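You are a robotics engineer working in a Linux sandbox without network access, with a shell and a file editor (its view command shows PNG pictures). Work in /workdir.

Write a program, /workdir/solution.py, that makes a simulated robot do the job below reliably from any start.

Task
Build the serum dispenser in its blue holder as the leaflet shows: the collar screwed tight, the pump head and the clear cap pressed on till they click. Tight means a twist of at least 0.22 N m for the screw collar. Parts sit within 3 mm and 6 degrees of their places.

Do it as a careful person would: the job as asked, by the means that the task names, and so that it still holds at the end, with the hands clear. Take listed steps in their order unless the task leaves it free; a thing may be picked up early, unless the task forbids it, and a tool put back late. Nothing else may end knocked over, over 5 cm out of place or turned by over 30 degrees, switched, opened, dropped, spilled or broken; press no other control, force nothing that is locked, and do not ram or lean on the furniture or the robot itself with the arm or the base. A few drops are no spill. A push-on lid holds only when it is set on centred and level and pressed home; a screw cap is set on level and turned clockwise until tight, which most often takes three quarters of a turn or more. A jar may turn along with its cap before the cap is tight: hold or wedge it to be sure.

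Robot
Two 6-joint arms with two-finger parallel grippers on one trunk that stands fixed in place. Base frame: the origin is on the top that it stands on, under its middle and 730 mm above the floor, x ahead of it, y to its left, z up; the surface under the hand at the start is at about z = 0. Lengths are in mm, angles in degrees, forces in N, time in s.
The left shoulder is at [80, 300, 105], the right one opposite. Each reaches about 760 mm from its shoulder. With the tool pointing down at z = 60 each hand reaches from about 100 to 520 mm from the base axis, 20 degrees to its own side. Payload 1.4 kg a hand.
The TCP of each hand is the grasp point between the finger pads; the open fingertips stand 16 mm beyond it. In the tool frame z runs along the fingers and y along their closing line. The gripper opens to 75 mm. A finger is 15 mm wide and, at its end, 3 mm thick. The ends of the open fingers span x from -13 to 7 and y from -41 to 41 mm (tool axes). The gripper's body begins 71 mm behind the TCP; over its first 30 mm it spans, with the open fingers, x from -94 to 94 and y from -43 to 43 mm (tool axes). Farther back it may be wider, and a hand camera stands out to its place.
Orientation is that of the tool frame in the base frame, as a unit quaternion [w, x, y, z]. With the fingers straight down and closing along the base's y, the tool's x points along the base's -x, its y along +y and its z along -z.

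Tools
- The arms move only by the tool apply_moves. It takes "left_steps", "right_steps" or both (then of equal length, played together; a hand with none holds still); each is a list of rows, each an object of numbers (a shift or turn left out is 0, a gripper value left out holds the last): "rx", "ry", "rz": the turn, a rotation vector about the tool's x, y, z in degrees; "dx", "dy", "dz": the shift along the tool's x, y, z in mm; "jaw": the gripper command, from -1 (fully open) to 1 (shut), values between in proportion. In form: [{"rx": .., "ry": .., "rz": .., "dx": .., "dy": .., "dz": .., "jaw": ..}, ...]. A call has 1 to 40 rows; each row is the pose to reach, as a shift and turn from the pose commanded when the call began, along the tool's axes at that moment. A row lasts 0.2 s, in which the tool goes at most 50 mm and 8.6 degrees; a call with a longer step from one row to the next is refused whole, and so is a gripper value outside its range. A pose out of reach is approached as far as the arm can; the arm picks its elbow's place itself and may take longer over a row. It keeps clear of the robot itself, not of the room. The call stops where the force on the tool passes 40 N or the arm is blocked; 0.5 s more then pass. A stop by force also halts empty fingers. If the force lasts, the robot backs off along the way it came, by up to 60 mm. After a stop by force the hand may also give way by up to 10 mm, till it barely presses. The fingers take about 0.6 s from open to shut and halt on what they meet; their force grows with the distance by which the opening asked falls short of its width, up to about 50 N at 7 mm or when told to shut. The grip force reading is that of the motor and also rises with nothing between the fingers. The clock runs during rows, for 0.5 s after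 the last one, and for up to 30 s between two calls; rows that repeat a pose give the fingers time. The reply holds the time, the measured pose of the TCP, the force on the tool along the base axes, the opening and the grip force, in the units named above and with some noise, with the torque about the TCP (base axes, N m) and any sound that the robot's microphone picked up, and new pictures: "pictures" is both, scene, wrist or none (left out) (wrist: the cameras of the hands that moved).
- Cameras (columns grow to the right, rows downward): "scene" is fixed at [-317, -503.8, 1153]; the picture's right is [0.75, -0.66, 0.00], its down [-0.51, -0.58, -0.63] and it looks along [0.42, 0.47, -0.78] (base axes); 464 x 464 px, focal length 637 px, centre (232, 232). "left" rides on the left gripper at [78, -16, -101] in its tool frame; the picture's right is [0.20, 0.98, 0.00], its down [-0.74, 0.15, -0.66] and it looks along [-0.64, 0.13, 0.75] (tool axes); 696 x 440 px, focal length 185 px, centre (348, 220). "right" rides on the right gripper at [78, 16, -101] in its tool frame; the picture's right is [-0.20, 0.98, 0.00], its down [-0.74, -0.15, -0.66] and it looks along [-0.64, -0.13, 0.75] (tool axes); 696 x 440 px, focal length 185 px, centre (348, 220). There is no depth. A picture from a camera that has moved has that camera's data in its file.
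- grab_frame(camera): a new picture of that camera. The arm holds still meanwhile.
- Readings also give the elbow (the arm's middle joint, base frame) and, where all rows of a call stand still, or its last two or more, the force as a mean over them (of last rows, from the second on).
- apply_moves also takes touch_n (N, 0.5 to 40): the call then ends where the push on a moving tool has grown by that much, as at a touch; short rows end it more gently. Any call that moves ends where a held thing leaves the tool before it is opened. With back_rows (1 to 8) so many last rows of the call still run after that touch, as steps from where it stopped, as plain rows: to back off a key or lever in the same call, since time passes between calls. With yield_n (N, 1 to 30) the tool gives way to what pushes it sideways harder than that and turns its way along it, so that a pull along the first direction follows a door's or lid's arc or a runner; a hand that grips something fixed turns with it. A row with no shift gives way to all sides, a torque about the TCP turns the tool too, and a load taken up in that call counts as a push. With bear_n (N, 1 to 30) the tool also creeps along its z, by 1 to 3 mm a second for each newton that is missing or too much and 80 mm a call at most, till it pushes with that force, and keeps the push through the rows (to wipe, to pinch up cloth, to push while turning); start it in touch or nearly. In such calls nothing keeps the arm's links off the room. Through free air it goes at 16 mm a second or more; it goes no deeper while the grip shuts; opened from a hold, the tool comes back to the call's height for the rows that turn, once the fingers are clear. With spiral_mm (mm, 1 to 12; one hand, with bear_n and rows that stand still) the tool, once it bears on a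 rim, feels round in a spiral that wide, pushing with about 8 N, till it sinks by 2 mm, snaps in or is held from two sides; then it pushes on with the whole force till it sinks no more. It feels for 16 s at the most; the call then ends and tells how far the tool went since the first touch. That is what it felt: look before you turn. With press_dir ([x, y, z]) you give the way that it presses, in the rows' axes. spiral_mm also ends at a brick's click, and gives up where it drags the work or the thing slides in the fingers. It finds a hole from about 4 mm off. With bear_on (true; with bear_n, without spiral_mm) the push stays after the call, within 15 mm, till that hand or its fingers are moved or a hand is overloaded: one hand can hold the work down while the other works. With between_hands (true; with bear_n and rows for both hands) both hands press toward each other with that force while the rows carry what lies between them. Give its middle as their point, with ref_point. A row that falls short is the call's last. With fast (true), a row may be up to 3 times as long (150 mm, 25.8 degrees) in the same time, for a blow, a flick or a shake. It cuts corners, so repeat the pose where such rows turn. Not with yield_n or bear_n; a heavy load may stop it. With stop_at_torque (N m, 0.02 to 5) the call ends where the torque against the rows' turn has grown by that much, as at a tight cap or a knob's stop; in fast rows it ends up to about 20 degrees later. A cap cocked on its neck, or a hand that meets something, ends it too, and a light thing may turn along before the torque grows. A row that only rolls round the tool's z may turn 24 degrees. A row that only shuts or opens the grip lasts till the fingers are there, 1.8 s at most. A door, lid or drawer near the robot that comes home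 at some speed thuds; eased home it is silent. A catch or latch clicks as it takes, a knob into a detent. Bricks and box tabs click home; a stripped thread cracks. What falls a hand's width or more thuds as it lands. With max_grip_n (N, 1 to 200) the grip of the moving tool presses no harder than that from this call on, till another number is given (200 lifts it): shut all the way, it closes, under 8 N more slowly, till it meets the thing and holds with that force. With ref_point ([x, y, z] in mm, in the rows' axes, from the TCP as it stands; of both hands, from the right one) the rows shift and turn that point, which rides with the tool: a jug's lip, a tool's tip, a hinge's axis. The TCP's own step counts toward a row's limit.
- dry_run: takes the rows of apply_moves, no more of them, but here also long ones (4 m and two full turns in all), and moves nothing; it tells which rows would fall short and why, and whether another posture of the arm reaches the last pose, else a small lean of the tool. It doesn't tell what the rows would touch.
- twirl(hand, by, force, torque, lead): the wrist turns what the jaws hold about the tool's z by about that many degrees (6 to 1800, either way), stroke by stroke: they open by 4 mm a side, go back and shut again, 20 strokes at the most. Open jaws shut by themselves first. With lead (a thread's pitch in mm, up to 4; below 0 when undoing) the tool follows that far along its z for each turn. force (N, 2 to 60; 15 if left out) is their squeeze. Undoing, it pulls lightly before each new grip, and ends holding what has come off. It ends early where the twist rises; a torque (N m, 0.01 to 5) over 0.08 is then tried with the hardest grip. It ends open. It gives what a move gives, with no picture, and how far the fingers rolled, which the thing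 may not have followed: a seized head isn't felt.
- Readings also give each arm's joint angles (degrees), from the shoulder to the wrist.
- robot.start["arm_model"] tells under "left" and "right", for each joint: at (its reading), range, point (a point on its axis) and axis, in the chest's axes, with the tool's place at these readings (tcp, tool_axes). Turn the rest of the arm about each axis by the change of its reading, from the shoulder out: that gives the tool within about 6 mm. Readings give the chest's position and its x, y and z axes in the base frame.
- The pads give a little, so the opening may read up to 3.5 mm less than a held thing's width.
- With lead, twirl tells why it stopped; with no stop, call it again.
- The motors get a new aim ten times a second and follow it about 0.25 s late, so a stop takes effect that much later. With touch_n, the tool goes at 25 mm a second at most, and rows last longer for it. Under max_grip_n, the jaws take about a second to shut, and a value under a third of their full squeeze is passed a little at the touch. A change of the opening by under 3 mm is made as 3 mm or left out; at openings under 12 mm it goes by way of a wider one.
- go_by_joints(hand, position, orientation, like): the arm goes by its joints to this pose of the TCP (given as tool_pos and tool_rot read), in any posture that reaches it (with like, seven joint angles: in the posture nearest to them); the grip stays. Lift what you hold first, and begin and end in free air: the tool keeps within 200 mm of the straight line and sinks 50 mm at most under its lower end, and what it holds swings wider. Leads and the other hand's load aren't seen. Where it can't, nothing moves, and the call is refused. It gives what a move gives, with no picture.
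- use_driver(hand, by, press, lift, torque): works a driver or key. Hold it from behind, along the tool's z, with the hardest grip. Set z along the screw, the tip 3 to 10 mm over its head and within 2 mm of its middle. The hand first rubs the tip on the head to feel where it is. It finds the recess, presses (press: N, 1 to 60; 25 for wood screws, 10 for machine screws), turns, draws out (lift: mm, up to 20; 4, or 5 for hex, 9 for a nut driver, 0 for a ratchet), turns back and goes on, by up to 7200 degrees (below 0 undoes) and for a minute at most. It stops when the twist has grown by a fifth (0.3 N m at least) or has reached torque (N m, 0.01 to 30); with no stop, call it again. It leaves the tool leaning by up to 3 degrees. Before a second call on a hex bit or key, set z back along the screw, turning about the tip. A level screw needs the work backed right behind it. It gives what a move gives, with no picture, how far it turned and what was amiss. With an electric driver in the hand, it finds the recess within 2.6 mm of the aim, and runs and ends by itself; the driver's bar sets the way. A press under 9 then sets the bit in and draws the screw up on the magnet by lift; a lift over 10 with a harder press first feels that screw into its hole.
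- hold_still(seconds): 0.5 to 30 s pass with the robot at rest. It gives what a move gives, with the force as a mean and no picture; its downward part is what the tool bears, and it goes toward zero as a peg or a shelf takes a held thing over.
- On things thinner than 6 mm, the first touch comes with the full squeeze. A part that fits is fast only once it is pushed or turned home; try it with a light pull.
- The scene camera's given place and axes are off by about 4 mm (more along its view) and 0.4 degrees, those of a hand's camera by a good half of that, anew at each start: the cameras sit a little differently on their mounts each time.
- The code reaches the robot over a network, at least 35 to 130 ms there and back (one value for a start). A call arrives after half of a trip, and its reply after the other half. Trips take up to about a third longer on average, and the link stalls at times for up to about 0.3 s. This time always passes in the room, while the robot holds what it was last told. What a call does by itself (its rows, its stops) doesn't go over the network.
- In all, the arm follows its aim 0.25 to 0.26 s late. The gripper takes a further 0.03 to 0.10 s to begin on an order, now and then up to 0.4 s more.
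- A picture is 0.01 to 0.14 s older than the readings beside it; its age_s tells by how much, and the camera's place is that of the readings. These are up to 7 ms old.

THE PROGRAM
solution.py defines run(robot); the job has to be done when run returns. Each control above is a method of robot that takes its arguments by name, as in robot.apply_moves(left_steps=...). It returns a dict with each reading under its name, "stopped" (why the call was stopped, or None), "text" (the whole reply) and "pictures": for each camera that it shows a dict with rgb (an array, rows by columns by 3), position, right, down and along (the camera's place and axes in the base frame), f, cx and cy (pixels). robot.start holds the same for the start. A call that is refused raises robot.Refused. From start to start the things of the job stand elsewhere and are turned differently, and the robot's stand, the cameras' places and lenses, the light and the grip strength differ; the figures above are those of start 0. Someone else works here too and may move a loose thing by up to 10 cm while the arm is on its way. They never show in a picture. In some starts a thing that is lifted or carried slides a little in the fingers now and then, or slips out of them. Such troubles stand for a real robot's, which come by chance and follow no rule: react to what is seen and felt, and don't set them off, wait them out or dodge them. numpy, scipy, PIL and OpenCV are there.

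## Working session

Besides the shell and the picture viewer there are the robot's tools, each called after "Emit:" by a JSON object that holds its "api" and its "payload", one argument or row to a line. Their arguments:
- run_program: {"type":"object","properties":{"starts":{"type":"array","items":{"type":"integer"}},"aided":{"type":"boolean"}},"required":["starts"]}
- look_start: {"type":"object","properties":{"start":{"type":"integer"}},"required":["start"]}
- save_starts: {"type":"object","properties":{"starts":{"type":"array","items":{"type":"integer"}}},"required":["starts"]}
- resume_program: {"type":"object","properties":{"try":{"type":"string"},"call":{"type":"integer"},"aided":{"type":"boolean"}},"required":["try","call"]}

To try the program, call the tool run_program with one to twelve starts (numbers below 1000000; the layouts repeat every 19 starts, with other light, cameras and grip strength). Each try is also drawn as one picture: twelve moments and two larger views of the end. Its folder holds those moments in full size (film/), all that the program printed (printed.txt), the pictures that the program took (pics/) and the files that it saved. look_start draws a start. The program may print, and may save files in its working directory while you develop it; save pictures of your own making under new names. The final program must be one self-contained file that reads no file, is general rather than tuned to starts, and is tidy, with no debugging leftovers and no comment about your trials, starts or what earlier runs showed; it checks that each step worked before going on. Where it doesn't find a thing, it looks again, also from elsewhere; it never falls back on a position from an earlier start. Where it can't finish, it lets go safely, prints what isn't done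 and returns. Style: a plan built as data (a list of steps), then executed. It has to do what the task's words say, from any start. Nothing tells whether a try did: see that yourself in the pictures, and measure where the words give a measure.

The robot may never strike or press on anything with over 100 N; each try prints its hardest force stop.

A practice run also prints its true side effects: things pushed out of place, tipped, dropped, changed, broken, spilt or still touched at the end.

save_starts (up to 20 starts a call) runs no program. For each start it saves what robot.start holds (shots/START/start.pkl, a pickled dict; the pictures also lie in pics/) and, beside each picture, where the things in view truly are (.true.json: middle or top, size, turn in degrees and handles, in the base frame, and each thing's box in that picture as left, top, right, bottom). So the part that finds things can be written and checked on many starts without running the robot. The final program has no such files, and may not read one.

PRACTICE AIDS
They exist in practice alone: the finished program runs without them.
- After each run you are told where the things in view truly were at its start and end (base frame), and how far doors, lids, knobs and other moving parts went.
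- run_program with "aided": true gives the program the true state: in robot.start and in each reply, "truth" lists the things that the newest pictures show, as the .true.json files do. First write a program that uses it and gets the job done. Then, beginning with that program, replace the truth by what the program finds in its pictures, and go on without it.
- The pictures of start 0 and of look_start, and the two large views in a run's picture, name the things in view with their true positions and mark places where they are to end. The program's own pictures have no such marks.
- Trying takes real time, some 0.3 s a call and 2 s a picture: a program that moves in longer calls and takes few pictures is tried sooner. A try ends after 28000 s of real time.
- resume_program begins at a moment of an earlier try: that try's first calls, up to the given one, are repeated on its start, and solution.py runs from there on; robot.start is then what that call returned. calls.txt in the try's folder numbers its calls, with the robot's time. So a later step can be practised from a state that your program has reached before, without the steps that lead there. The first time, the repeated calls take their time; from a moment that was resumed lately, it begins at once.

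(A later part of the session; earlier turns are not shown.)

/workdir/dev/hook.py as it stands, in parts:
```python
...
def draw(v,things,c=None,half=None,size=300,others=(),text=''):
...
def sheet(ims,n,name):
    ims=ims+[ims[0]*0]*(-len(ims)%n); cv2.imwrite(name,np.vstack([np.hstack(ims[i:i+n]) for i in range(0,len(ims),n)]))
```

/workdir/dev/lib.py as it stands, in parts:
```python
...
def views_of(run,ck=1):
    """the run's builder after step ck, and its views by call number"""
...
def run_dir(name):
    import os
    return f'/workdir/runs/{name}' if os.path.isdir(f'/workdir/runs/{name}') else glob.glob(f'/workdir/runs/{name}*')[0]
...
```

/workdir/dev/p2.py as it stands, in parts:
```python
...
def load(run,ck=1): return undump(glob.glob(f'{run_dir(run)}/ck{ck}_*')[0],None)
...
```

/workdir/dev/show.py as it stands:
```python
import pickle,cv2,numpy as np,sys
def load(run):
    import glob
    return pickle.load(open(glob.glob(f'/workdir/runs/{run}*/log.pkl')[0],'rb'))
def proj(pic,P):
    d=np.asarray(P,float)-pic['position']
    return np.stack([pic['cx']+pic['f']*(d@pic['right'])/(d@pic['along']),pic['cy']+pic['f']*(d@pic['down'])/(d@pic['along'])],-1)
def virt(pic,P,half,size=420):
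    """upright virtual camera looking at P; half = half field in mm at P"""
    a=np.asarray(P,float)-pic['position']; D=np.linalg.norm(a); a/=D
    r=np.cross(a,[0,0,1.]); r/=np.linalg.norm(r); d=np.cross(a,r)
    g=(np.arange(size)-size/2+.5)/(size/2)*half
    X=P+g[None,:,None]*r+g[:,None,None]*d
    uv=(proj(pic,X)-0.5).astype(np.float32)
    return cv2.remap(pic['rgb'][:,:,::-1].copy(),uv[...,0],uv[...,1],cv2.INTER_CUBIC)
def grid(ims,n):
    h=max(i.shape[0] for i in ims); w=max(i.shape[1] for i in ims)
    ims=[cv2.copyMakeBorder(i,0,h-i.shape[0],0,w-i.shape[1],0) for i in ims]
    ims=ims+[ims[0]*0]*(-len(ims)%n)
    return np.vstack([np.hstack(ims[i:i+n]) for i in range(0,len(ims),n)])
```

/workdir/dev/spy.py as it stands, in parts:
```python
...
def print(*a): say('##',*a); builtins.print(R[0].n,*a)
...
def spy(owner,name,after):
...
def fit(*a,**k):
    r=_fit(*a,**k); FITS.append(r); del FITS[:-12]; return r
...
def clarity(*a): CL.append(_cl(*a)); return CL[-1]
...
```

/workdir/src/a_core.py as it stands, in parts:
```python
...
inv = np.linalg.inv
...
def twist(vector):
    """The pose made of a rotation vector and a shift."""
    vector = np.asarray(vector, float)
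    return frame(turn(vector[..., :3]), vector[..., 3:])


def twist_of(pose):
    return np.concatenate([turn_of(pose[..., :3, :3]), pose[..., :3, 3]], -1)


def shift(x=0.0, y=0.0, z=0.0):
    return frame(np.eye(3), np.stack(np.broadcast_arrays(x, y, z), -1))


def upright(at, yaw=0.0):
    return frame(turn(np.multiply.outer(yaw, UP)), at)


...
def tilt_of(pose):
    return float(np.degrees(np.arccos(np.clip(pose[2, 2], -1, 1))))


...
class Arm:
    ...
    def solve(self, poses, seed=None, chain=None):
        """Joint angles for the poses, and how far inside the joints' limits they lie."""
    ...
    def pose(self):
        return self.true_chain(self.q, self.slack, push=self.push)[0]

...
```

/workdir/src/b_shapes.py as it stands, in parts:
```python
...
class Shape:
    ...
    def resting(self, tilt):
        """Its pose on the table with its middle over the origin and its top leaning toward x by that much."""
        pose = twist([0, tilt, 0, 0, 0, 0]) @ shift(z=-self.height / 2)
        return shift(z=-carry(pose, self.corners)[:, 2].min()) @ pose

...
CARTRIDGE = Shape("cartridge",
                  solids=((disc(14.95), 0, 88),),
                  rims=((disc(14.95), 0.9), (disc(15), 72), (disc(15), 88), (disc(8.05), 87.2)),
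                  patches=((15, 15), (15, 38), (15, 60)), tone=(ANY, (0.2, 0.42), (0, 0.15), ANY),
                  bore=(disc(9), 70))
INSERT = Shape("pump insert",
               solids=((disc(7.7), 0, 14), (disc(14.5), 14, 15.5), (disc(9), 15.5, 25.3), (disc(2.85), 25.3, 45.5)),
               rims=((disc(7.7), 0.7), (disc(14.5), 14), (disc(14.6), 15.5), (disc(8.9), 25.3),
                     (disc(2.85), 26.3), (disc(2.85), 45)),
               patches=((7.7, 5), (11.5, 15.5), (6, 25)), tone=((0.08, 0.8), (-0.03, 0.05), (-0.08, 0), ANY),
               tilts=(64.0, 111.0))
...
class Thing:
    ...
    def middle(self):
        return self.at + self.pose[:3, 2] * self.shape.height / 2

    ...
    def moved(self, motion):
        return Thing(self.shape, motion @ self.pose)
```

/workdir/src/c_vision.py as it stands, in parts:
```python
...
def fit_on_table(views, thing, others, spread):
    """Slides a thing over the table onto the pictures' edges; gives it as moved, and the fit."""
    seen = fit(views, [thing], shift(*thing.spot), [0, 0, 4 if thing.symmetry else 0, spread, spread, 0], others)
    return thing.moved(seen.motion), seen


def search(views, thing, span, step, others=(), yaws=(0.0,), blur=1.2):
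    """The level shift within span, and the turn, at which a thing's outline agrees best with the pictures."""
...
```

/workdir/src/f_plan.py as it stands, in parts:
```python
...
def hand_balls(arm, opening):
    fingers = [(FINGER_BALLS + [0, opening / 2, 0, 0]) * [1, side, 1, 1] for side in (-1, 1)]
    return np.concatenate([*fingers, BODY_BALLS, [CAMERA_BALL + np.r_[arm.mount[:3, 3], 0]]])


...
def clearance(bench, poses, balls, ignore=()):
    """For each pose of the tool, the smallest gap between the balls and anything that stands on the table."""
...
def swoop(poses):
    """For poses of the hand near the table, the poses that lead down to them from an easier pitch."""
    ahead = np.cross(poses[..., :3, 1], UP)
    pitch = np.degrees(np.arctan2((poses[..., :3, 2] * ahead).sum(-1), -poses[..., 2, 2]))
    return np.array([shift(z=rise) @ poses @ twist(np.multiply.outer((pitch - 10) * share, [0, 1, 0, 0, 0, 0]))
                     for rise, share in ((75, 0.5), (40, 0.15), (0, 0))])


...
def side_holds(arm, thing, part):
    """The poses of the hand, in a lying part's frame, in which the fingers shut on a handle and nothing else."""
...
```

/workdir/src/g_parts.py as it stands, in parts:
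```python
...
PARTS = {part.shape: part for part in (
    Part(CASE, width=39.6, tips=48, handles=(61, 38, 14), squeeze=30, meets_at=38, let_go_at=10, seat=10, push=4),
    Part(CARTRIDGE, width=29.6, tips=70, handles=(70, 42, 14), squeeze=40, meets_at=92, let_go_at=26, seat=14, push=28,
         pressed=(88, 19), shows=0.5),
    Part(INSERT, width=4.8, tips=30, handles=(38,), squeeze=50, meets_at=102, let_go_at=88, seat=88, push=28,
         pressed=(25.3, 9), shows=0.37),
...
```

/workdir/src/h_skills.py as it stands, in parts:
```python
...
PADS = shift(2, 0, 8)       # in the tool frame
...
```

```bash
cd /workdir; for s in 0 9 18 2; do echo "== $s"; awk '/===== 3/{f=1} f' runs/038_start$s/spy.txt | grep -v "held\|stack drift\|settle\|Trying again: there\|plan_set_down FAILED" | cut -c1-190 | head -22; done; echo == 11;  awk '/===== 2/{f=1} f' runs/038_start11/spy.txt | cut -c1-190 | head -24
```

```text
== 0
 221 ===== 3 press the pump insert into the cartridge
 221 plan left [  7.5 -13.4 -46.2]
 226       TRUE pump insert [344. 302.  23.   0.] (was [361. 222.  23.   0.] )
 226 glance pump insert None m0.10/120 tone -0.04 tip z 80.1 w 23.0
 228 ## Trying again: the pump insert was not where it had been.
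 241   cand pump insert 0 6 0.45[336. 311.] 0.00[299. 122.] 0.00[363. 299.] 0.00[353. 334.] 0.00[482. 320.] 0.00[436. 172.] 0.01[440. 222.] 0.00[421. 187.]
 241   cand pump insert 64.0 6 0.11[332. 306.] 0.11[331. 313.] 0.02[322. 295.]
 241   cand pump insert 111.0 6 0.17[341. 318.] 0.01[414. 232.] 0.00[444. 196.]
 241 hunt pump insert [336.1 310.5  22.8] tilt 0 dir -134
 241 plan left [  7.5   2.2 -46.2]
 245 glance pump insert [ 0.2 -0.1] m0.86/110 tone 0.59 tip z 79.6 w 23.0
 247 glance pump insert [ 0.1 -0.1] m0.86/112 tone 0.54 tip z 56.4 w 23.0
 249 glance pump insert [-0.1  0. ] m0.83/112 tone 0.42 tip z 37.7 w 23.0
 254 gripped [0.5 0.4] m0.82/67 in tool [ 1.   0.6 17.1] w 4.6 49.9
 256       TRUE pump insert [343. 302.  69.   0.] (was [344. 302.  23.   0.] ) est [335.  310.6  69. ]
 257 DROP pump insert 12
 258 ## Trying again: test drop.
 261       TRUE pump insert [303. 323.  11. 112.] (was [343. 302.  69.   0.] )
 271   cand pump insert 0 6 0.06[303. 327.] -0.00[310. 339.] 0.00[487. 323.] 0.00[470. 317.] 0.00[421. 183.] 0.00[451. 243.]
 271   cand pump insert 64.0 6 0.00[288. 326.] 0.10[302. 318.] 0.01[476. 319.]
 271   cand pump insert 111.0 6 0.24[294. 330.] 0.00[481. 337.] 0.02[412. 220.]
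 283   cand pump insert 0 5 0.00[36.  6.] 0.00[309. 339.] 0.04[ 205. -182.] 0.01[ 23. -16.] 0.00[ 447. -246.] 0.02[438. 213.] 0.04[318. 336.] 0.00[ 405. -285.]
== 9
 257 ===== 3 press the pump insert into the cartridge
 257 plan left [ 12.5 -16.  -51.4]
 262 glance pump insert [ 0.2 -0.9] m0.86/113 tone 0.63 tip z 78.8 w 23.0
 264 glance pump insert [-0.1  0.2] m0.80/113 tone 0.54 tip z 55.0 w 23.0
 266 glance pump insert [0.5 0.2] m0.81/110 tone 0.24 tip z 36.4 w 23.0
 271       TRUE pump insert [180. 166.  23.   0.] (was [179. 164.  23.   0.] )
 271 gripped [0. 1.] m0.81/72 in tool [ 1.9  0.3 18.3] w 4.3 50.9
 273       TRUE pump insert [180. 165.  68.   0.] (was [180. 166.  23.   0.] ) est [190.4 165.9  67.4]
 274 DROP pump insert 29
 275 ## Trying again: test drop.
 278       TRUE pump insert [218. 126.  11. 112.] (was [180. 165.  68.   0.] )
 289   cand pump insert 0 6 0.09[222. 134.] 0.00[ 88. 278.] 0.00[ 90. 210.]
 289   cand pump insert 64.0 6 0.15[217. 138.] 0.03[220. 128.] 0.10[228. 140.]
 289   cand pump insert 111.0 6 0.30[228. 126.] 0.11[217. 125.] 0.00[ 75. 249.]
 289 hunt pump insert [228.  126.4  10.9] tilt 111 dir -47
 289 ## STOPPED press the pump insert into the cartridge the pump insert could not be put in
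== 18
 361 ===== 3 press the pump insert into the cartridge
 361 plan left [ 7.5 78.7 -0.1]
 366 glance pump insert [0.2 0.2] m0.88/112 tone 0.76 tip z 81.7 w 22.5
 368 glance pump insert [ 0.3 -0.2] m0.85/113 tone 0.76 tip z 59.3 w 22.5
 370 glance pump insert [-0.1  0.1] m0.83/115 tone 0.71 tip z 40.8 w 22.5
 377 gripped [0.7 0.1] m0.81/70 in tool [ 2.  -0.2 17.7] w 4.6 51.9
 379       TRUE pump insert [169. 461.  72.   0.] (was [168. 463.  23.   0.] ) est [161.3 461.9  71.1]
 380 DROP pump insert 38
 381 ## Trying again: test drop.
 384       TRUE pump insert [190. 424.  11. 112.] (was [169. 461.  72.   0.] )
 394   cand pump insert 0 6 0.11[179. 433.] 0.04[164. 441.] 0.01[ 89. 348.] 0.01[203. 417.] 0.00[ 90. 384.] 0.00[120. 354.]
 394   cand pump insert 64.0 6 0.24[176. 438.] 0.07[197. 419.] 0.00[ 99. 372.]
 394   cand pump insert 111.0 6 0.41[183. 425.] 0.02[113. 366.] 0.06[170. 432.]
 394 hunt pump insert [183.1 424.6  10.9] tilt 111 dir -59
 394 ## STOPPED press the pump insert into the cartridge the pump insert could not be put in
== 2
 334 ===== 3 press the pump insert into the cartridge
 334 plan left [ 15.  -22.5 -52.4]
 340 glance pump insert [ 0.4 -0.6] m0.75/113 tone 0.58 tip z 82.8 w 22.8
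 342 glance pump insert [0.4 0.1] m0.78/112 tone 0.46 tip z 57.3 w 22.8
 344 glance pump insert [-0.2  0. ] m0.67/113 tone 0.11 tip z 39.4 w 22.8
 351 gripped [0.9 0.3] m0.67/67 in tool [ 0.2  0.5 18. ] w 4.5 53.0
 353       TRUE pump insert [383. 174.  68.   1.] (was [381. 175.  23.   0.] ) est [385.5 165.4  67.3]
 354 DROP pump insert 26
 355 ## Trying again: test drop.
 358       TRUE pump insert [376. 149.  17.  63.] (was [383. 174.  68.   1.] )
 370   cand pump insert 0 7 0.02[381. 148.] 0.00[246. 166.] 0.00[422.   0.] 0.00[349.  13.] 0.00[270. 138.]
 370   cand pump insert 64.0 7 0.11[378. 140.] 0.07[386. 153.] 0.00[391.  -6.]
 370   cand pump insert 111.0 7 0.01[372. 143.] 0.01[461.  13.] 0.01[352.   0.]
 384   cand pump insert 0 6 0.03[389. 154.] 0.02[ 249. -316.] 0.04[ 232. -286.] 0.01[ 10. -26.] 0.01[  6. -14.] 0.01[554. 334.] 0.00[394. -69.] 0.01[ 248. -325.]
 384   cand pump insert 64.0 6 0.02[ 227. -296.] 0.07[378. 140.] 0.05[ 242. -304.]
 384   cand pump insert 111.0 6 0.06[ 223. -292.] 0.00[372. 140.] 0.04[ 234. -280.]
 397   cand pump insert 0 6 0.01[ 504. -135.] 0.02[ 606. -144.] -0.00[420.   8.] 0.01[421. -52.] 0.04[ 232. -289.] 0.03[ 246. -316.] 0.00[ 484. -133.] 0.01[ 506. -363.]
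 397   cand pump insert 64.0 6 0.02[ 498. -139.] 0.05[ 227. -290.] 0.05[ 5. 27.]
 397   cand pump insert 111.0 6 0.07[ 222. -295.] 0.00[ 484. -153.] 0.04[ 585. -148.]
 397 hunt FAILED the pump insert was not found
 397 ## Trying again: the pump insert was not found.
 409   cand pump insert 0 4 0.00[335.  74.] 0.00[38. 17.] 0.00[317. 107.] 0.00[291. 110.] 0.00[282.  87.] 0.00[316.  51.] 0.00[262.  78.] 0.00[41. -5.]
== 11
 101 ===== 2 push the cartridge into the case
 101 plan left [10.   6.9 41.3]
 106 glance cartridge [-0.4  0.2] m0.89/122 tone 0.76 tip z 121.5 w 47.7
 108 glance cartridge [-0.   0.7] m0.88/122 tone 0.76 tip z 96.4 w 47.7
 110 glance cartridge [-0.3 -1.2] m0.83/122 tone 0.77 tip z 77.6 w 47.7
 113   settle [-0.9 -1.1 -3.8] -> [ 0.2 -0.3  0.3] 3
 116 gripped [ 0.1 -0.5] m0.89/89 in tool [ 1.1 -0.8 17.1] w 29.1 32.0
 118       TRUE serum cartridge [390. 340.  91.   1.] (was [391. 340.  44.   0.] ) est [367.1 336.2  91.2]
 118   held [ 0.1  0.1 -0.2 -0.3  0.   0.5] m0.89/90 0.89 0.50 0.55 0.53 0.44  w 29.1
 119 DROP cartridge 33
 120 ## Trying again: test drop.
 122       TRUE serum cartridge [118. 245.  15.  90.] (was [390. 340.  91.   1.] )
 132   cand cartridge 0 6
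 132   cand cartridge 90.0 6
 144   cand cartridge 0 6 0.00[113. 296.] 0.00[ 88. 299.]
 144   cand cartridge 90.0 6 0.00[ 75. 274.] 0.00[ 66. 318.] 0.00[123. 275.]
 144 hunt FAILED the cartridge was not found
 144 ## Trying again: the cartridge was not found.
 156   cand cartridge 0 6
 156   cand cartridge 90.0 6
 168   cand cartridge 0 6 0.00[111. 295.]
 168   cand cartridge 90.0 6 0.00[ 74. 274.] 0.00[ 66. 343.] 0.00[118. 277.]
 168 hunt FAILED the cartridge was not found
 168 ## Trying again: the cartridge was not found.
```

```bash
cd /workdir; sed -n '/DROP cartridge/,/===== 3/p' runs/038_start18/spy.txt | grep -v "stack drift\|settle" | cut -c1-170 | head -30; cat > dev/p5.py <<'E'
from p2 import *
import dataclasses
for run,at,yaw in (('038_start9',(228,126.4),-47),('038_start18',(183.1,424.6),-59),('038_start0',(294,330),None)):
    b=load(run,3); bench=b.bench; part=PARTS[INSERT]
    if yaw is None: yaw=float([l for l in open(run_dir(run)+'/spy.txt') if 'hunt pump' in l][-1].split()[-1])
    t=bench.loose[INSERT]=Thing(INSERT,upright([*at,0],yaw)@INSERT.resting(111))
    for h,w in ((38,4.8),(34,4.8),(21,18),(6,15.4)):
        holds=side_holds(b.arm,t,dataclasses.replace(part,handles=(h,),width=w)); P=t.pose@holds; n=len(P); P=P[-P[:,2,2]>.35]; out=[]
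        for arm in bench.workers:
            if not len(P): break
            g=clearance(bench,swoop(P),hand_balls(arm,w+18),[t]).min(0); ok=arm.solve(swoop(P))[1].min(0)>1
            out.append('%s n%d/%d ok%d gap %.0f (any %.0f)'%(arm.side,n,len(P),ok.sum(),g[ok].max(initial=-99),g.max()))
        print(run,h,*out, sorted(set(np.round(np.degrees(np.arccos(-P[:,2,2]))).astype(int).tolist())))
E
cd dev;  export OMP_NUM_THREADS=1 OPENBLAS_NUM_THREADS=1; time python3 p5.py
```

```text
 119 DROP cartridge 18
 120 ## Trying again: test drop.
 122       TRUE serum cartridge [372.  90.  44.   0.] (was [376.  90.  93.   1.] )
 134   cand cartridge 0 7 0.73[365.  90.] 0.01[386.  81.] 0.00[363.  64.] 0.00[364. 119.] 0.00[337.  80.] 0.00[387. 112.]
 134   cand cartridge 90.0 7 0.07[385.  79.] 0.02[338.  83.] 0.00[406. 135.]
 134 hunt cartridge [365.2  90.4  44. ] tilt 0 dir 115
 134 plan left [ 12.5 -34.5   0.2]
 137 glance cartridge [ 0.1 -0. ] m0.92/123 tone 0.77 tip z 120.2 w 48.0
 139 glance cartridge [0.1 0. ] m0.81/123 tone 0.77 tip z 94.4 w 48.0
 141 glance cartridge [ 0.1 -0.2] m0.85/123 tone 0.74 tip z 76.6 w 48.0
 147 gripped [0.5 0.3] m0.86/90 in tool [ 3.7  0.1 17.5] w 29.3 35.5
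 148 ## Trying again: the cartridge has slipped out of the fingers.
 162   cand cartridge 0 7 0.76[364.  91.] 0.03[377.  87.] 0.00[364. 118.] 0.01[364.  64.] 0.01[347.  96.] 0.00[386. 112.]
 162   cand cartridge 90.0 7 0.07[385.  80.] 0.02[336.  85.] 0.00[393. 107.]
 162 hunt cartridge [364.   90.6  44. ] tilt 0 dir 164
 162 plan left [ 12.5 -34.6   0.2]
 165 glance cartridge [0.1 0.3] m0.90/123 tone 0.77 tip z 118.9 w 47.5
 167 glance cartridge [-0.1 -0.4] m0.79/123 tone 0.77 tip z 96.0 w 47.5
 169 glance cartridge [ 0.1 -0.1] m0.87/123 tone 0.74 tip z 76.1 w 47.5
 174 gripped [ 0.8 -0.5] m0.80/91 in tool [ 1.2  0.2 18.9] w 29.0 35.8
 176       TRUE serum cartridge [370.  90.  93.   1.] (was [371.  90.  44.   1.] ) est [364.3  90.3  92.5]
 176   held [-0.3 -0.1  0.9  0.4 -0.3 -0.6] m0.94/90 0.91 0.51 0.34 0.37 0.42  w 29.0
 183       TRUE serum cartridge [301. 299. 141.   4.] (was [370.  90.  93.   1.] ) est [292.4 300.5 140.5]
 183   held [-0.1  0.8  0.4  1.5 -0.4 -1.1] m0.69/91 0.71 0.51 0.40 0.39 0.48  w 28.7
 185       TRUE serum cartridge [305. 301. 141.   4.] (was [301. 299. 141.   4.] ) est [294.7 301.3 140.8]
 185   held [-0.1 -1.5  0.5  1.2 -0.4 -0.3] m0.69/91 0.61 0.52 0.45 0.35 0.41  w 28.7
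 187       TRUE serum cartridge [302. 301. 143.   4.] (was [305. 301. 141.   4.] ) est [294.4 301.7 141.7]
 187   held [-0.1 -1.6  0.6  1.2 -0.4 -0.2] m0.67/91 0.58 0.50 0.41 0.38 0.44  w 28.7
 189       TRUE serum cartridge [300. 301. 143.   4.] (was [302. 301. 143.   4.] ) est [292.5 301.4 142.1]
 189   held [-0.1 -1.3  0.5  1.2 -0.4 -0.3] m0.69/91 0.71 0.46 0.44 0.37 0.48  w 28.7
038_start9 38 left n66/20 ok7 gap -22 (any -21) right n66/20 ok18 gap -21 (any -21) [3, 9, 15, 21, 27, 33, 39, 45, 51, 57, 63, 69]
038_start9 34 left n58/16 ok5 gap -27 (any -27) right n58/16 ok16 gap -27 (any -27) [3, 9, 15, 21, 27, 33, 39, 45, 51, 57, 63, 69]
038_start9 21 left n4/2 ok0 gap -99 (any -33) right n4/2 ok2 gap -33 (any -33) [33, 39]
038_start9 6 left n20/10 ok0 gap -99 (any 12) right n20/10 ok6 gap -8 (any 7) [3, 9, 15, 21, 27, 33, 39, 45]
038_start18 38 left n66/20 ok15 gap -2 (any -2) [3, 9, 15, 21, 27, 33, 39, 45, 51, 57, 63, 69]
038_start18 34 left n58/16 ok12 gap -3 (any -3) [3, 9, 15, 21, 27, 33, 39, 45, 51, 57, 63, 69]
038_start18 21 left n4/2 ok2 gap -21 (any -21) [33, 39]
038_start18 6 left n20/10 ok10 gap 21 (any 21) [3, 9, 15, 21, 27, 33, 39, 45]
038_start0 38 left n66/20 ok8 gap -2 (any 42) right n66/20 ok0 gap -99 (any 42) [3, 9, 15, 21, 27, 33, 39, 45, 51, 57, 63, 69]
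038_start0 34 left n58/16 ok5 gap -19 (any 14) right n58/16 ok0 gap -99 (any 14) [3, 9, 15, 21, 27, 33, 39, 45, 51, 57, 63, 69]
038_start0 21 left n4/2 ok0 gap -99 (any -24) right n4/2 ok0 gap -99 (any -24) [33, 39]
038_start0 6 left n20/10 ok10 gap 60 (any 60) right n20/10 ok0 gap -99 (any 70) [3, 9, 15, 21, 27, 33, 39, 45]
real	0m1.117s
user	0m0.968s
sys	0m0.056s
```

```bash
cd /workdir; awk '$1>=176 && $1<=365' runs/038_start18/spy.txt | grep -v "settle" | cut -c1-330 | head -75; grep -c SLID runs/03[0-8]*/spy.txt | grep -v ":0"
```

```text
 176       TRUE serum cartridge [370.  90.  93.   1.] (was [371.  90.  44.   1.] ) est [364.3  90.3  92.5]
 176   held [-0.3 -0.1  0.9  0.4 -0.3 -0.6] m0.94/90 0.91 0.51 0.34 0.37 0.42  w 29.0
 183       TRUE serum cartridge [301. 299. 141.   4.] (was [370.  90.  93.   1.] ) est [292.4 300.5 140.5]
 183   held [-0.1  0.8  0.4  1.5 -0.4 -1.1] m0.69/91 0.71 0.51 0.40 0.39 0.48  w 28.7
 183   stack drift [-0.  -0.  -0.1] case [1.5 0.4 0. ] m0.89/189 m0.75/99 | foot [-3.9 -0.8 96.8] tilt 1.5
 185       TRUE serum cartridge [305. 301. 141.   4.] (was [301. 299. 141.   4.] ) est [294.7 301.3 140.8]
 185   held [-0.1 -1.5  0.5  1.2 -0.4 -0.3] m0.69/91 0.61 0.52 0.45 0.35 0.41  w 28.7
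 185   stack drift [ 0.2 -0.5 -0.1] case [1.6 0.4 0.1] m0.89/188 m0.75/119 | foot [ 3.6  0.6 96.4] tilt 0.9
 187       TRUE serum cartridge [302. 301. 143.   4.] (was [305. 301. 141.   4.] ) est [294.4 301.7 141.7]
 187   held [-0.1 -1.6  0.6  1.2 -0.4 -0.2] m0.67/91 0.58 0.50 0.41 0.38 0.44  w 28.7
 187   stack drift [ 0.  -0.2 -0. ] case [2.  0.4 0.1] m0.90/190 m0.78/117 | foot [ 1.8  0.7 97.7] tilt 1.1
 189       TRUE serum cartridge [300. 301. 143.   4.] (was [302. 301. 143.   4.] ) est [292.5 301.4 142.1]
 189   held [-0.1 -1.3  0.5  1.2 -0.4 -0.3] m0.69/91 0.71 0.46 0.44 0.37 0.48  w 28.7
 189   stack drift [ 0.1 -0.3 -0. ] case [1.8 0.4 0.1] m0.90/189 m0.76/116 | foot [-0.6  0.6 98.1] tilt 0.8
 191   held [ 0.1  1.1  0.1  1.6 -0.5 -1. ] m0.64/91 0.71 0.53 0.41 0.42 0.47  w 28.7
 191   stack drift [ 0.1  0.2 -0.1] case [2.  0.4 0.1] m0.90/190 m0.74/99 | foot [-4.8 -0.7 98.9] tilt 1.7
 194       TRUE serum cartridge [303. 300. 140.   5.] (was [300. 300. 143.   4.] ) est [293.1 301.  139.7]
 194   held [ 0.  -1.7  0.2  1.1 -0.4 -0.1] m0.69/91 0.61 0.43 0.42 0.38 0.44  w 28.7
 194   stack drift [ 0.3  0.5 -0. ] case [ 1.6  0.4 -0. ] m0.91/189 m0.79/120 | foot [ 3.2 -0.5 95.2] tilt 2.1
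 197       TRUE serum cartridge [302. 299. 141.   2.] (was [303. 300. 140.   5.] ) est [293.9 300.2 139.8]
 197   held [-0.1  0.5  0.6  1.6 -0.5 -1. ] m0.68/91 0.70 0.42 0.37 0.41 0.47  w 28.7
 197   stack drift [0.1 0.5 0.1] case [1.7 0.8 0.2] m0.91/189 m0.70/100 | foot [-4.1 -1.1 96.5] tilt 2.7
 200       TRUE serum cartridge [304. 300. 141.   4.] (was [302. 299. 141.   2.] ) est [293.7 300.4 140. ]
 200   held [-0.  -1.7  0.3  1.2 -0.4 -0.3] m0.68/91 0.55 0.44 0.35 0.35 0.39  w 28.7
 200   stack drift [-0.  -0.4 -0.1] case [ 1.8  0.4 -0. ] m0.91/186 m0.79/121 | foot [ 3.4 -0.3 95.6] tilt 1.7
 203       TRUE serum cartridge [303. 298. 141.   2.] (was [304. 300. 141.   4.] ) est [295.3 300.3 140.2]
 203   held [ 0.1 -1.8 -0.   1.1 -0.4 -0.1] m0.69/91 0.58 0.46 0.36 0.33 0.45  w 28.7
 203   stack drift [0.2 0.9 0.1] case [1.3 0.4 0. ] m0.89/189 m0.78/116 | foot [ 1.6 -2.  96. ] tilt 0.5
 219 feed [70.1 28. ] 90.7@0/1 90.5@0/5 90.5@2/8 90.5@5/8 90.6@8/13 90.4@10/14 90.4@13/14 90.5@15/19 89.2@18/22 79.0@20/16 78.5@16/23 78.5@18/22 76.3@21/24 75.0@22/25 75.0@24/27 74.8@26/29 | side [-10.9   0.4] w 28.6
 224       TRUE square outer case [301. 300.  68.   1.] (was [300. 300.  51.   0.] ) est [286.7 300.6 138.6]
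 224       TRUE serum cartridge [298. 300. 140.   5.] (was [303. 298. 141.   2.] ) est [286.7 300.6 138.6]
 224   held [ 0.2 -0.1 -0.3  0.8 -0.5 -1.3] m0.48/90 0.49 0.45 0.33 0.33 0.47  w 28.6
 224   stack drift [ 0.3 -0.4  0.1] case [ 0.3 -0.3 -0.5] m0.87/188 m0.65/73 | foot [-10.3   0.6  95.8] tilt 3.8
 227       TRUE serum cartridge [296. 300. 140.   7.] (was [298. 300. 140.   5.] ) est [283.8 300.4 139. ]
 227   held [ 0.3 -0.1 -0.4  0.9 -0.5 -1.4] m0.48/91 0.49 0.47 0.33 0.34 0.48  w 28.6
 227   stack drift [ 0.7 -0.1  0.2] case [-0.9  0.1 -0.9] m0.88/188 m0.77/70 | foot [-12.1   0.3  94.9] tilt 2.6
 230       TRUE square outer case [300. 299.  69.   0.] (was [300. 300.  67.   1.] ) est [286.7 299.9 140.9]
 230   held [ 0.3 -0.8 -0.5  0.8 -0.5 -1.2] m0.53/90 0.46 0.39 0.33 0.36 0.40  w 28.6
 230   stack drift [ 1.3 -0.4  0.3] case [-0.  -0.4 -1. ] m0.87/189 m0.74/78 | foot [-7.4  0.7 96.5] tilt 0.9
 232       TRUE serum cartridge [299. 299. 142.   5.] (was [297. 299. 141.   6.] ) est [289.1 300.4 141.2]
 232   held [ 0.3 -1.2 -0.4  0.8 -0.5 -1.1] m0.54/90 0.37 0.38 0.34 0.35 0.41  w 28.6
 232   stack drift [1.3 0.1 0.1] case [ 0.4  0.4 -0.9] m0.86/189 m0.67/84 | foot [-6.3  0.7 97. ] tilt 1.1
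 234       TRUE square outer case [302. 300.  69.   3.] (was [301. 300.  69.   1.] ) est [293.6 300.3 141.6]
 234       TRUE serum cartridge [302. 299. 142.   3.] (was [299. 299. 142.   5.] ) est [293.6 300.3 141.6]
 234   held [ 0.2 -2.3 -0.3  1.1 -0.5 -0.9] m0.70/90 0.58 0.35 0.32 0.32 0.43  w 28.6
 234   stack drift [ 1.4 -0.3  0.2] case [ 0.4 -0.1 -1. ] m0.88/189 m0.44/115 | foot [-0.3  1.3 97.2] tilt 0.6
 236   held [ 0.3 -1.7 -0.5  1.1 -0.6 -1. ] m0.70/90 0.63 0.38 0.30 0.35 0.47  w 28.6
 236   stack drift [ 1.2 -0.2  0.2] case [ 0.5 -0.3 -1.2] m0.88/189 m0.51/116 | foot [-0.1  1.  97.4] tilt 1.0
 238   held [ 0.3 -1.6 -0.4  1.2 -0.6 -1.1] m0.71/90 0.62 0.37 0.31 0.34 0.42  w 28.6
 238   stack drift [ 1.3 -0.4  0.3] case [ 0.5 -1.2 -1.2] m0.87/188 m0.51/115 | foot [ 1.2  1.1 98.6] tilt 1.0
 240   held [ 0.3 -1.6 -0.3  1.2 -0.5 -1.1] m0.68/90 0.61 0.35 0.30 0.32 0.39  w 28.6
 240   stack drift [ 1.1 -0.2  0.1] case [ 2.4 -1.2 -1.7] m0.87/188 m0.44/115 | foot [ 1.3  1.5 99.1] tilt 1.1
 242   held [ 0.3 -1.6 -0.3  1.2 -0.6 -1.1] m0.66/90 0.62 0.31 0.31 0.29 0.40  w 28.6
 242   stack drift [ 1.1 -0.3  0.1] case [ 3.  -1.3 -2.1] m0.87/189 m0.56/116 | foot [ 1.4  1.8 99. ] tilt 1.0
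 244 spiral [ -3.9   0.6 -20.1] stopped in row 5 (left hand): it sank and bears again, or is held from two sides; the commanded pose is now the measured one 
 257 feed [53.2 28. ] 78.7@0/8 78.5@2/5 78.1@5/10 78.1@7/12 78.0@10/14 75.8@12/14 75.8@13/16 75.9@16/21 75.2@19/22 73.5@21/24 71.7@22/24 71.5@24/25 71.1@26/27 | side [-1.   0.5] w 28.6
 262       TRUE square outer case [301. 300.  73.   2.] (was [302. 299.  71.   3.] ) est [293.  300.8 139.9]
 262       TRUE serum cartridge [301. 300. 141.   2.] (was [302. 298. 144.   3.] ) est [293.  300.8 139.9]
 262   held [ 0.2 -1.9 -0.1  1.1 -0.5 -1. ] m0.74/90 0.60 0.38 0.31 0.36 0.43  w 28.6
 262   stack drift [ 0.1 -0.9  0. ] case [ 1.7 -1.9 -2.1] m0.86/188 m0.52/110 | foot [ 2.1  3.6 95.9] tilt 0.7
 264   held [ 0.1 -1.9 -0.1  1.1 -0.5 -0.9] m0.71/90 0.60 0.33 0.34 0.34 0.42  w 28.6
 264   stack drift [-0. -1.  0.] case [ 2.5 -2.1 -2.2] m0.87/188 m0.46/111 | foot [ 1.8  3.  96.9] tilt 1.4
 266       TRUE square outer case [299. 298.  77.   1.] (was [301. 299.  74.   2.] ) est [291.4 297.9 143.5]
 266       TRUE serum cartridge [299. 297. 144.   2.] (was [300. 299. 142.   2.] ) est [291.4 297.9 143.5]
 266   held [ 0.2 -1.8 -0.1  1.1 -0.5 -1. ] m0.72/90 0.59 0.35 0.35 0.38 0.45  w 28.6
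 266   stack drift [ 0.1 -1.  -0.1] case [ 1.5 -2.  -2.5] m0.86/187 m0.54/112 | foot [ 0.3  1.7 99.6] tilt 1.4
 268   held [ 0.2 -1.9 -0.2  1.1 -0.5 -1. ] m0.71/90 0.59 0.37 0.38 0.39 0.44  w 28.6
 268   stack drift [ 0.  -1.2 -0. ] case [ 1.1 -2.8 -2.7] m0.86/188 m0.56/113 | foot [ 0.2  1.5 99.6] tilt 1.6
 271       TRUE square outer case [300. 300.  74.   2.] (was [299. 298.  77.   1.] ) est [292.4 300.  140.6]
 271       TRUE serum cartridge [300. 300. 141.   2.] (was [298. 297. 144.   3.] ) est [292.4 300.  140.6]
 271   held [ 0.2 -2.  -0.1  1.1 -0.5 -1. ] m0.73/90 0.60 0.34 0.35 0.34 0.39  w 28.6
 271   stack drift [ 0.1 -1.7 -0. ] case [ 1.1 -2.3 -2.2] m0.86/188 m0.51/110 | foot [ 1.8  3.7 96.6] tilt 0.8
 273   held [ 0.1 -1.9 -0.1  1.1 -0.5 -0.9] m0.73/90 0.60 0.37 0.34 0.34 0.41  w 28.6
 273   stack drift [-0.  -1.2  0.1] case [ 1.4 -2.3 -2.4] m0.87/188 m0.54/110 | foot [ 1.8  3.4 96.5] tilt 1.2
 275   held [ 0.1 -2.  -0.   1.1 -0.5 -0.9] m0.74/90 0.60 0.36 0.35 0.36 0.42  w 28.6
runs/036_start14/spy.txt:1
```

```bash
cd /workdir; awk '$1>=276 && $1<=365' runs/038_start18/spy.txt | grep -v "settle\|held\|stack drift" | cut -c1-420 | tail -22; cat > dev/hm.py <<'E'
import glob,re,collections,numpy as np
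S=collections.defaultdict(list)
for f in sorted(glob.glob('/workdir/runs/02[6-9]_*/spy.txt')+glob.glob('/workdir/runs/03*/spy.txt')):
    step=None; first=True; g=None
    for l in open(f):
        if '=====' in l: step=int(l.split()[2])
        m=re.search(r'gripped .* m([\d.]+)/(\d+)',l)
        if m: g=float(m[1]); key=[f.split('/')[3],l.split()[0],g,[]]; S[step].append(key)
        m=re.search(r'  held \[(.*)\] m([\d.]+)/(\d+)',l)
        if m and g is not None: key[3].append((float(m[2]),np.array(m[1].split(),float)))
for step,K in sorted(S.items()):
    K=[k for k in K if k[3]]
    M=np.array([min(m for m,_ in k[3]) for k in K]); print(step,len(K),np.percentile(M,[0,5,25,50,100]).round(2))
    for k in K:
        ms=[m for m,_ in k[3]]; D=np.array([d for _,d in k[3]])
        if min(ms)<k[2]-.15 or np.abs(D[:,1]).max()>1.6 or np.abs(D[:,3:]).max()>1.6: print('   ',k[0],k[1],k[2],'n',len(ms),'m',min(ms),max(ms),'first',D[0],'last',D[-1])
E
python3 dev/hm.py
```

```text
 278       TRUE serum cartridge [300. 300. 140.   2.] (was [300. 299. 142.   3.] ) est [292.9 299.7 139.5]
 282 spiral [  0.6  -0.2 -25.5] None 
 296 feed [44.4 28. ] 70.0@0/15 68.0@2/12 64.2@4/15 61.1@4/14 57.4@4/15 53.7@5/16 52.0@5/16 48.4@6/15 43.2@7/16 40.9@6/17 37.6@7/16 33.0@7/16 27.7@7/15 25.7@6/16 | side [ 1.4 -0.3] w 28.6
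 300       TRUE square outer case [300. 300.  51.   0.] (was [301. 300.  74.   2.] )
 300       TRUE serum cartridge [300. 300.  70.   0.] (was [300. 299. 141.   2.] )
 300 measure cartridge 28.6 [0.31 0.31 0.25 0.27 0.33 0.63 0.54]
 300 plan left [ 2.5 -0.3]
 318 feed [23.6 30. ] 122.6@0/1 119.1@2/1 115.7@3/2 112.4@3/1 112.1@4/4 112.2@6/8 112.1@9/8 112.1@11/12 111.1@14/14 110.1@16/15 105.4@18/14 101.7@17/15 99.9@17/18 | side [ 0.6 -0.4] w 19.5
 322       TRUE serum cartridge [300. 300.  58.   1.] (was [300. 300.  70.   0.] )
 322 measure cartridge 17.4 [0.37 0.67 0.67 0.53 0.3  0.26 0.2 ]
 322 plan left [ 0.  -0.2]
 357 feed [12.4 30. ] 110.4@0/2 108.1@2/1 104.8@3/0 101.3@3/-0 100.1@4/2 100.2@5/6 100.1@6/3 100.1@7/6 100.1@8/5 99.9@9/7 99.9@9/8 100.0@10/10 100.0@11/12 100.0@12/13 100.0@13/13 100.0@14/13 100.0@15/13 99.9@16/16 100.0@16/14 100.1@17/15 100.2@18/17 100.1@19/18 100.1@20/19 100.1@21/20 100.0@22/20 100.0@23/22 99.9@24/22 99.9@25/22 99.9@26/24 99.5@26/25 | side [2.4 0.8] w 19.5
 361 measure cartridge 18.2 [0.36 0.57 0.57 0.45 0.32 0.25 0.19]
 361 time 1174 robot 651.9
 361 ===== 3 press the pump insert into the cartridge
 361 plan left [ 7.5 78.7 -0.1]
1 65 [0.46 0.53 0.66 0.73 0.93]
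    030_start16 62 0.8 n 6 m 0.53 0.58 first [ 0.3  1.3 -0.   0.5 -0.  -0.4] last [ 0.2 -0.   0.8 -0.1 -0.   0.7]
    030_start18 45 0.85 n 6 m 0.52 0.83 first [ 0.3 -0.1  0.1  0.3 -0.   1.4] last [-0.1 -0.1  0.2  0.  -0.1  0.2]
2 62 [0.48 0.66 0.84 0.88 0.93]
    038_start18 174 0.8 n 28 m 0.48 0.94 first [-0.3 -0.1  0.9  0.4 -0.3 -0.6] last [ 0.1 -2.  -0.   1.1 -0.5 -0.9]
3 54 [0.04 0.61 0.72 0.76 1.  ]
4 30 [0.43 0.68 0.73 0.81 0.9 ]
    029_start7 230 0.86 n 4 m 0.68 0.78 first [ 0.1  1.1 -0.2  0.3 -0.1 -0.8] last [ 0.  -0.  -0.1  0.  -0.  -0. ]
    030_start10 270 0.49 n 3 m 0.68 0.81 first [ 0.2  0.  -0.3  0.6 -0.3 -1.8] last [-0.   0.3  0.1  0.1 -0.  -0.1]
6 29 [0.26 0.41 0.65 0.76 0.96]
    029_start11 321 0.95 n 6 m 0.67 0.79 first [-0.  0. -0.  0. -0.  0.] last [-0.  0. -0.  0. -0.  0.]
    030_start10 389 0.74 n 8 m 0.42 0.75 first [-0. -0. -0. -0. -0. -0.] last [-0. -0. -0. -0. -0. -0.]
    030_start18 341 0.92 n 6 m 0.7 0.85 first [ 0.  0.  0. -0. -0.  0.] last [ 0.  0.  0. -0. -0.  0.]
    030_start8 359 0.83 n 6 m 0.6 0.83 first [-0. -0. -0.  0. -0.  0.] last [-0. -0. -0.  0. -0.  0.]
    031_start11 339 0.79 n 6 m 0.4 0.86 first [-0.  0. -0.  0. -0. -0.] last [-0.  0. -0.  0. -0. -0.]
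    031_start15 335 0.73 n 5 m 0.26 0.45 first [-0. -0. -0. -0.  0.  0.] last [-0. -0. -0. -0.  0.  0.]
7 27 [0.17 0.68 0.8  0.84 0.97]
    030_start10 436 0.96 n 8 m 0.66 0.79 first [ 0. -0.  0.  0.  0.  0.] last [ 0. -0.  0.  0.  0.  0.]
    030_start12 414 0.79 n 12 m 0.78 0.9 first [-0.   1.2  0.1  0.2  0.1 -1.2] last [ 0.  -0.1 -0.1 -0.   0.   0. ]
    036_start14 664 0.29 n 7 m 0.17 0.42 first [ 0.1  0.5 -0.4  0.6  0.5  6.5] last [ 0.1  0.2 -0.2  0.1  0.  -0.2]
8 25 [0.47 0.5  0.6  0.71 0.81]
    030_start9 457 0.82 n 8 m 0.64 0.74 first [ 0.   0.9  0.  -0.  -0.1 -0.4] last [-0.  -0.2  0.   0.  -0.  -0. ]
    031_start12 482 0.78 n 4 m 0.6 0.65 first [-0.   0.6  0.2  0.1 -0.  -0.6] last [ 0.1 -0.2 -0.2  0.3 -0.2 -0.5]
    031_start15 427 0.77 n 5 m 0.47 0.53 first [ 0.  -0.3 -0.1  0.2 -0.  -0.8] last [-0.  -0.2  0.   0.2  0.  -0.7]
    031_start19 441 0.77 n 5 m 0.53 0.65 first [ 0.3  0.2 -0.5 -0.5 -0.4  0. ] last [ 0.1  0.6 -0.2  0.1 -0.  -0.7]
    031_start22 455 0.78 n 4 m 0.76 0.84 first [-0.  -0.5  0.1 -0.3 -0.  -1.2] last [-0.  -0.6  0.1 -0.1 -0.1 -1.3]
```

```bash
cd /workdir; cat > dev/sl2.py <<'E'
from lib import *
b,V=views_of('038_start18',2); bench=b.bench; arm=bench.arms[0]
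t=Thing(CARTRIDGE,upright([364.3,90.3,0])); v=V[174]; t=search([v],t,4,1)[1]; t=fit_on_table([v],t,[],2)[0]
G=inv(v.tool)@t.pose; bench.loose.pop(CARTRIDGE,None); ims=[]
for k in (174,176,183,185,189,191,197,203):
    v=V[k]; pads=v.tool@PADS; out=[]; best=(0,)
    for a in range(-8,9,2):
        row=[]
        for dz in (0,2,4):
            m=shift(z=-dz)@pads@twist([0,a,0,0,0,0])@inv(pads); th=Thing(CARTRIDGE,m@v.tool@G)
            s=fit([v],[th],m@pads,[.3,1,1,.7,.3,1],bench.things); th=th.moved(s.motion)
            c=clarity([v],th,bench.things); row.append('%.2f/%.2f'%(s.match,c))
            if s.match+c>best[0]: best=(s.match+c,th,twist_of(inv(pads)@th.pose@inv(G)@PADS))
        out.append(row)
    print(k,'true tilt',v.truth[CARTRIDGE]['tilt'],'best',best[2].round(1),'tilt %.1f'%tilt_of(best[1].pose),best[1].middle.round(1),v.truth[CARTRIDGE]['centre'])
    for r in zip(*out): print('     ',*r)
    if k in (176,183,191,203): ims+= [draw(v,[Thing(CARTRIDGE,v.tool@G)],size=380,half=50,text=str(k)),draw(v,[best[1]],c=Thing(CARTRIDGE,v.tool@G).middle,size=380,half=50)]
sheet(ims,4,'/workdir/dev/v.png')
E
cd dev; export OMP_NUM_THREADS=1 OPENBLAS_NUM_THREADS=1; time python3 sl2.py
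```

```text
174 true tilt 1 best [-0.3 -0.   0.9  0.3 -0.3 -0.5] tilt 0.5 [364.6  90.2  44.4] [371.0, 90.0, 44.0]
      0.70/0.55 0.76/0.57 0.78/0.58 0.93/0.69 0.94/0.69 0.93/0.69 0.75/0.63 0.58/0.62 0.53/0.60
      0.57/0.49 0.73/0.57 0.78/0.57 0.93/0.69 0.93/0.69 0.83/0.64 0.64/0.55 0.59/0.52 0.47/0.46
      0.34/0.25 0.38/0.25 0.47/0.31 0.48/0.32 0.48/0.32 0.37/0.25 0.39/0.27 0.35/0.27 0.38/0.37
176 true tilt 1 best [-0.3 -0.   0.9  0.3 -0.2 -0.5] tilt 0.5 [364.   90.5  92.9] [370.0, 90.0, 93.0]
      0.71/0.59 0.76/0.62 0.77/0.65 0.94/0.75 0.94/0.75 0.94/0.75 0.94/0.75 0.75/0.68 0.60/0.61
      0.62/0.54 0.74/0.61 0.78/0.65 0.93/0.75 0.93/0.75 0.93/0.75 0.77/0.71 0.56/0.50 0.46/0.45
      0.35/0.28 0.42/0.29 0.49/0.37 0.51/0.37 0.48/0.37 0.34/0.23 0.34/0.23 0.34/0.26 0.34/0.35
183 true tilt 4 best [-0.1 -3.8  0.5  0.8 -0.3  0.2] tilt 3.2 [294.5 300.2 139.8] [301.0, 299.0, 141.0]
      0.83/0.64 0.90/0.71 0.91/0.72 0.91/0.72 0.68/0.65 0.70/0.62 0.57/0.51 0.52/0.44 0.52/0.42
      0.83/0.63 0.90/0.71 0.91/0.72 0.90/0.72 0.70/0.60 0.71/0.59 0.58/0.51 0.53/0.47 0.50/0.41
      0.84/0.63 0.70/0.70 0.69/0.68 0.66/0.57 0.70/0.58 0.70/0.58 0.50/0.47 0.60/0.49 0.51/0.44
185 true tilt 4 best [-0.1 -3.9  0.5  0.9 -0.3  0.1] tilt 3.2 [298.5 301.4 140.1] [305.0, 301.0, 141.0]
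      0.82/0.63 0.90/0.70 0.91/0.70 0.91/0.70 0.71/0.61 0.53/0.49 0.54/0.56 0.45/0.53 0.44/0.38
      0.83/0.61 0.90/0.70 0.90/0.70 0.90/0.70 0.65/0.58 0.50/0.46 0.53/0.58 0.46/0.47 0.49/0.41
      0.84/0.61 0.75/0.69 0.69/0.68 0.71/0.67 0.55/0.41 0.55/0.58 0.54/0.59 0.53/0.48 0.49/0.44
189 true tilt 4 best [-0.1 -3.9  0.4  1.  -0.3  0. ] tilt 3.3 [294.3 301.5 142.1] [300.0, 301.0, 143.0]
      0.83/0.64 0.89/0.71 0.91/0.71 0.91/0.71 0.72/0.60 0.66/0.62 0.51/0.58 0.49/0.41 0.44/0.34
      0.83/0.64 0.89/0.71 0.90/0.71 0.90/0.71 0.66/0.58 0.71/0.59 0.55/0.53 0.54/0.43 0.45/0.38
      0.83/0.64 0.71/0.70 0.69/0.69 0.68/0.50 0.68/0.58 0.70/0.59 0.49/0.49 0.52/0.46 0.43/0.40
191 true tilt 4 best [-0.1 -3.8  0.3  0.9 -0.3  0.1] tilt 3.3 [294.  300.9 142.2] [300.0, 300.0, 143.0]
      0.87/0.64 0.90/0.71 0.91/0.71 0.91/0.71 0.65/0.65 0.70/0.62 0.67/0.60 0.52/0.42 0.49/0.39
      0.88/0.63 0.90/0.71 0.90/0.71 0.90/0.71 0.72/0.59 0.72/0.58 0.58/0.51 0.51/0.46 0.55/0.43
      0.88/0.63 0.69/0.69 0.71/0.70 0.65/0.62 0.67/0.57 0.69/0.58 0.57/0.49 0.56/0.46 0.47/0.40
197 true tilt 2 best [-0.1 -3.8  0.4  0.9 -0.4  0. ] tilt 1.6 [295.5 300.3 139.8] [302.0, 299.0, 141.0]
      0.83/0.63 0.89/0.70 0.89/0.70 0.89/0.70 0.65/0.65 0.69/0.62 0.57/0.48 0.53/0.45 0.44/0.38
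      0.84/0.62 0.89/0.70 0.89/0.70 0.89/0.70 0.68/0.59 0.68/0.59 0.57/0.48 0.57/0.49 0.50/0.40
      0.83/0.62 0.81/0.70 0.69/0.67 0.68/0.54 0.68/0.56 0.67/0.56 0.58/0.51 0.58/0.50 0.47/0.44
203 true tilt 2 best [-0.1 -3.8  0.5  1.  -0.4  0. ] tilt 1.8 [297.  300.4 140.1] [303.0, 298.0, 141.0]
      0.84/0.62 0.91/0.70 0.91/0.70 0.91/0.70 0.72/0.65 0.64/0.59 0.63/0.58 0.48/0.42 0.50/0.41
      0.85/0.62 0.90/0.70 0.91/0.70 0.90/0.70 0.62/0.55 0.61/0.57 0.62/0.56 0.50/0.46 0.54/0.44
      0.85/0.61 0.74/0.69 0.69/0.68 0.66/0.54 0.57/0.56 0.60/0.56 0.57/0.48 0.54/0.47 0.48/0.45
real	0m15.916s
user	0m13.822s
sys	0m1.939s
```

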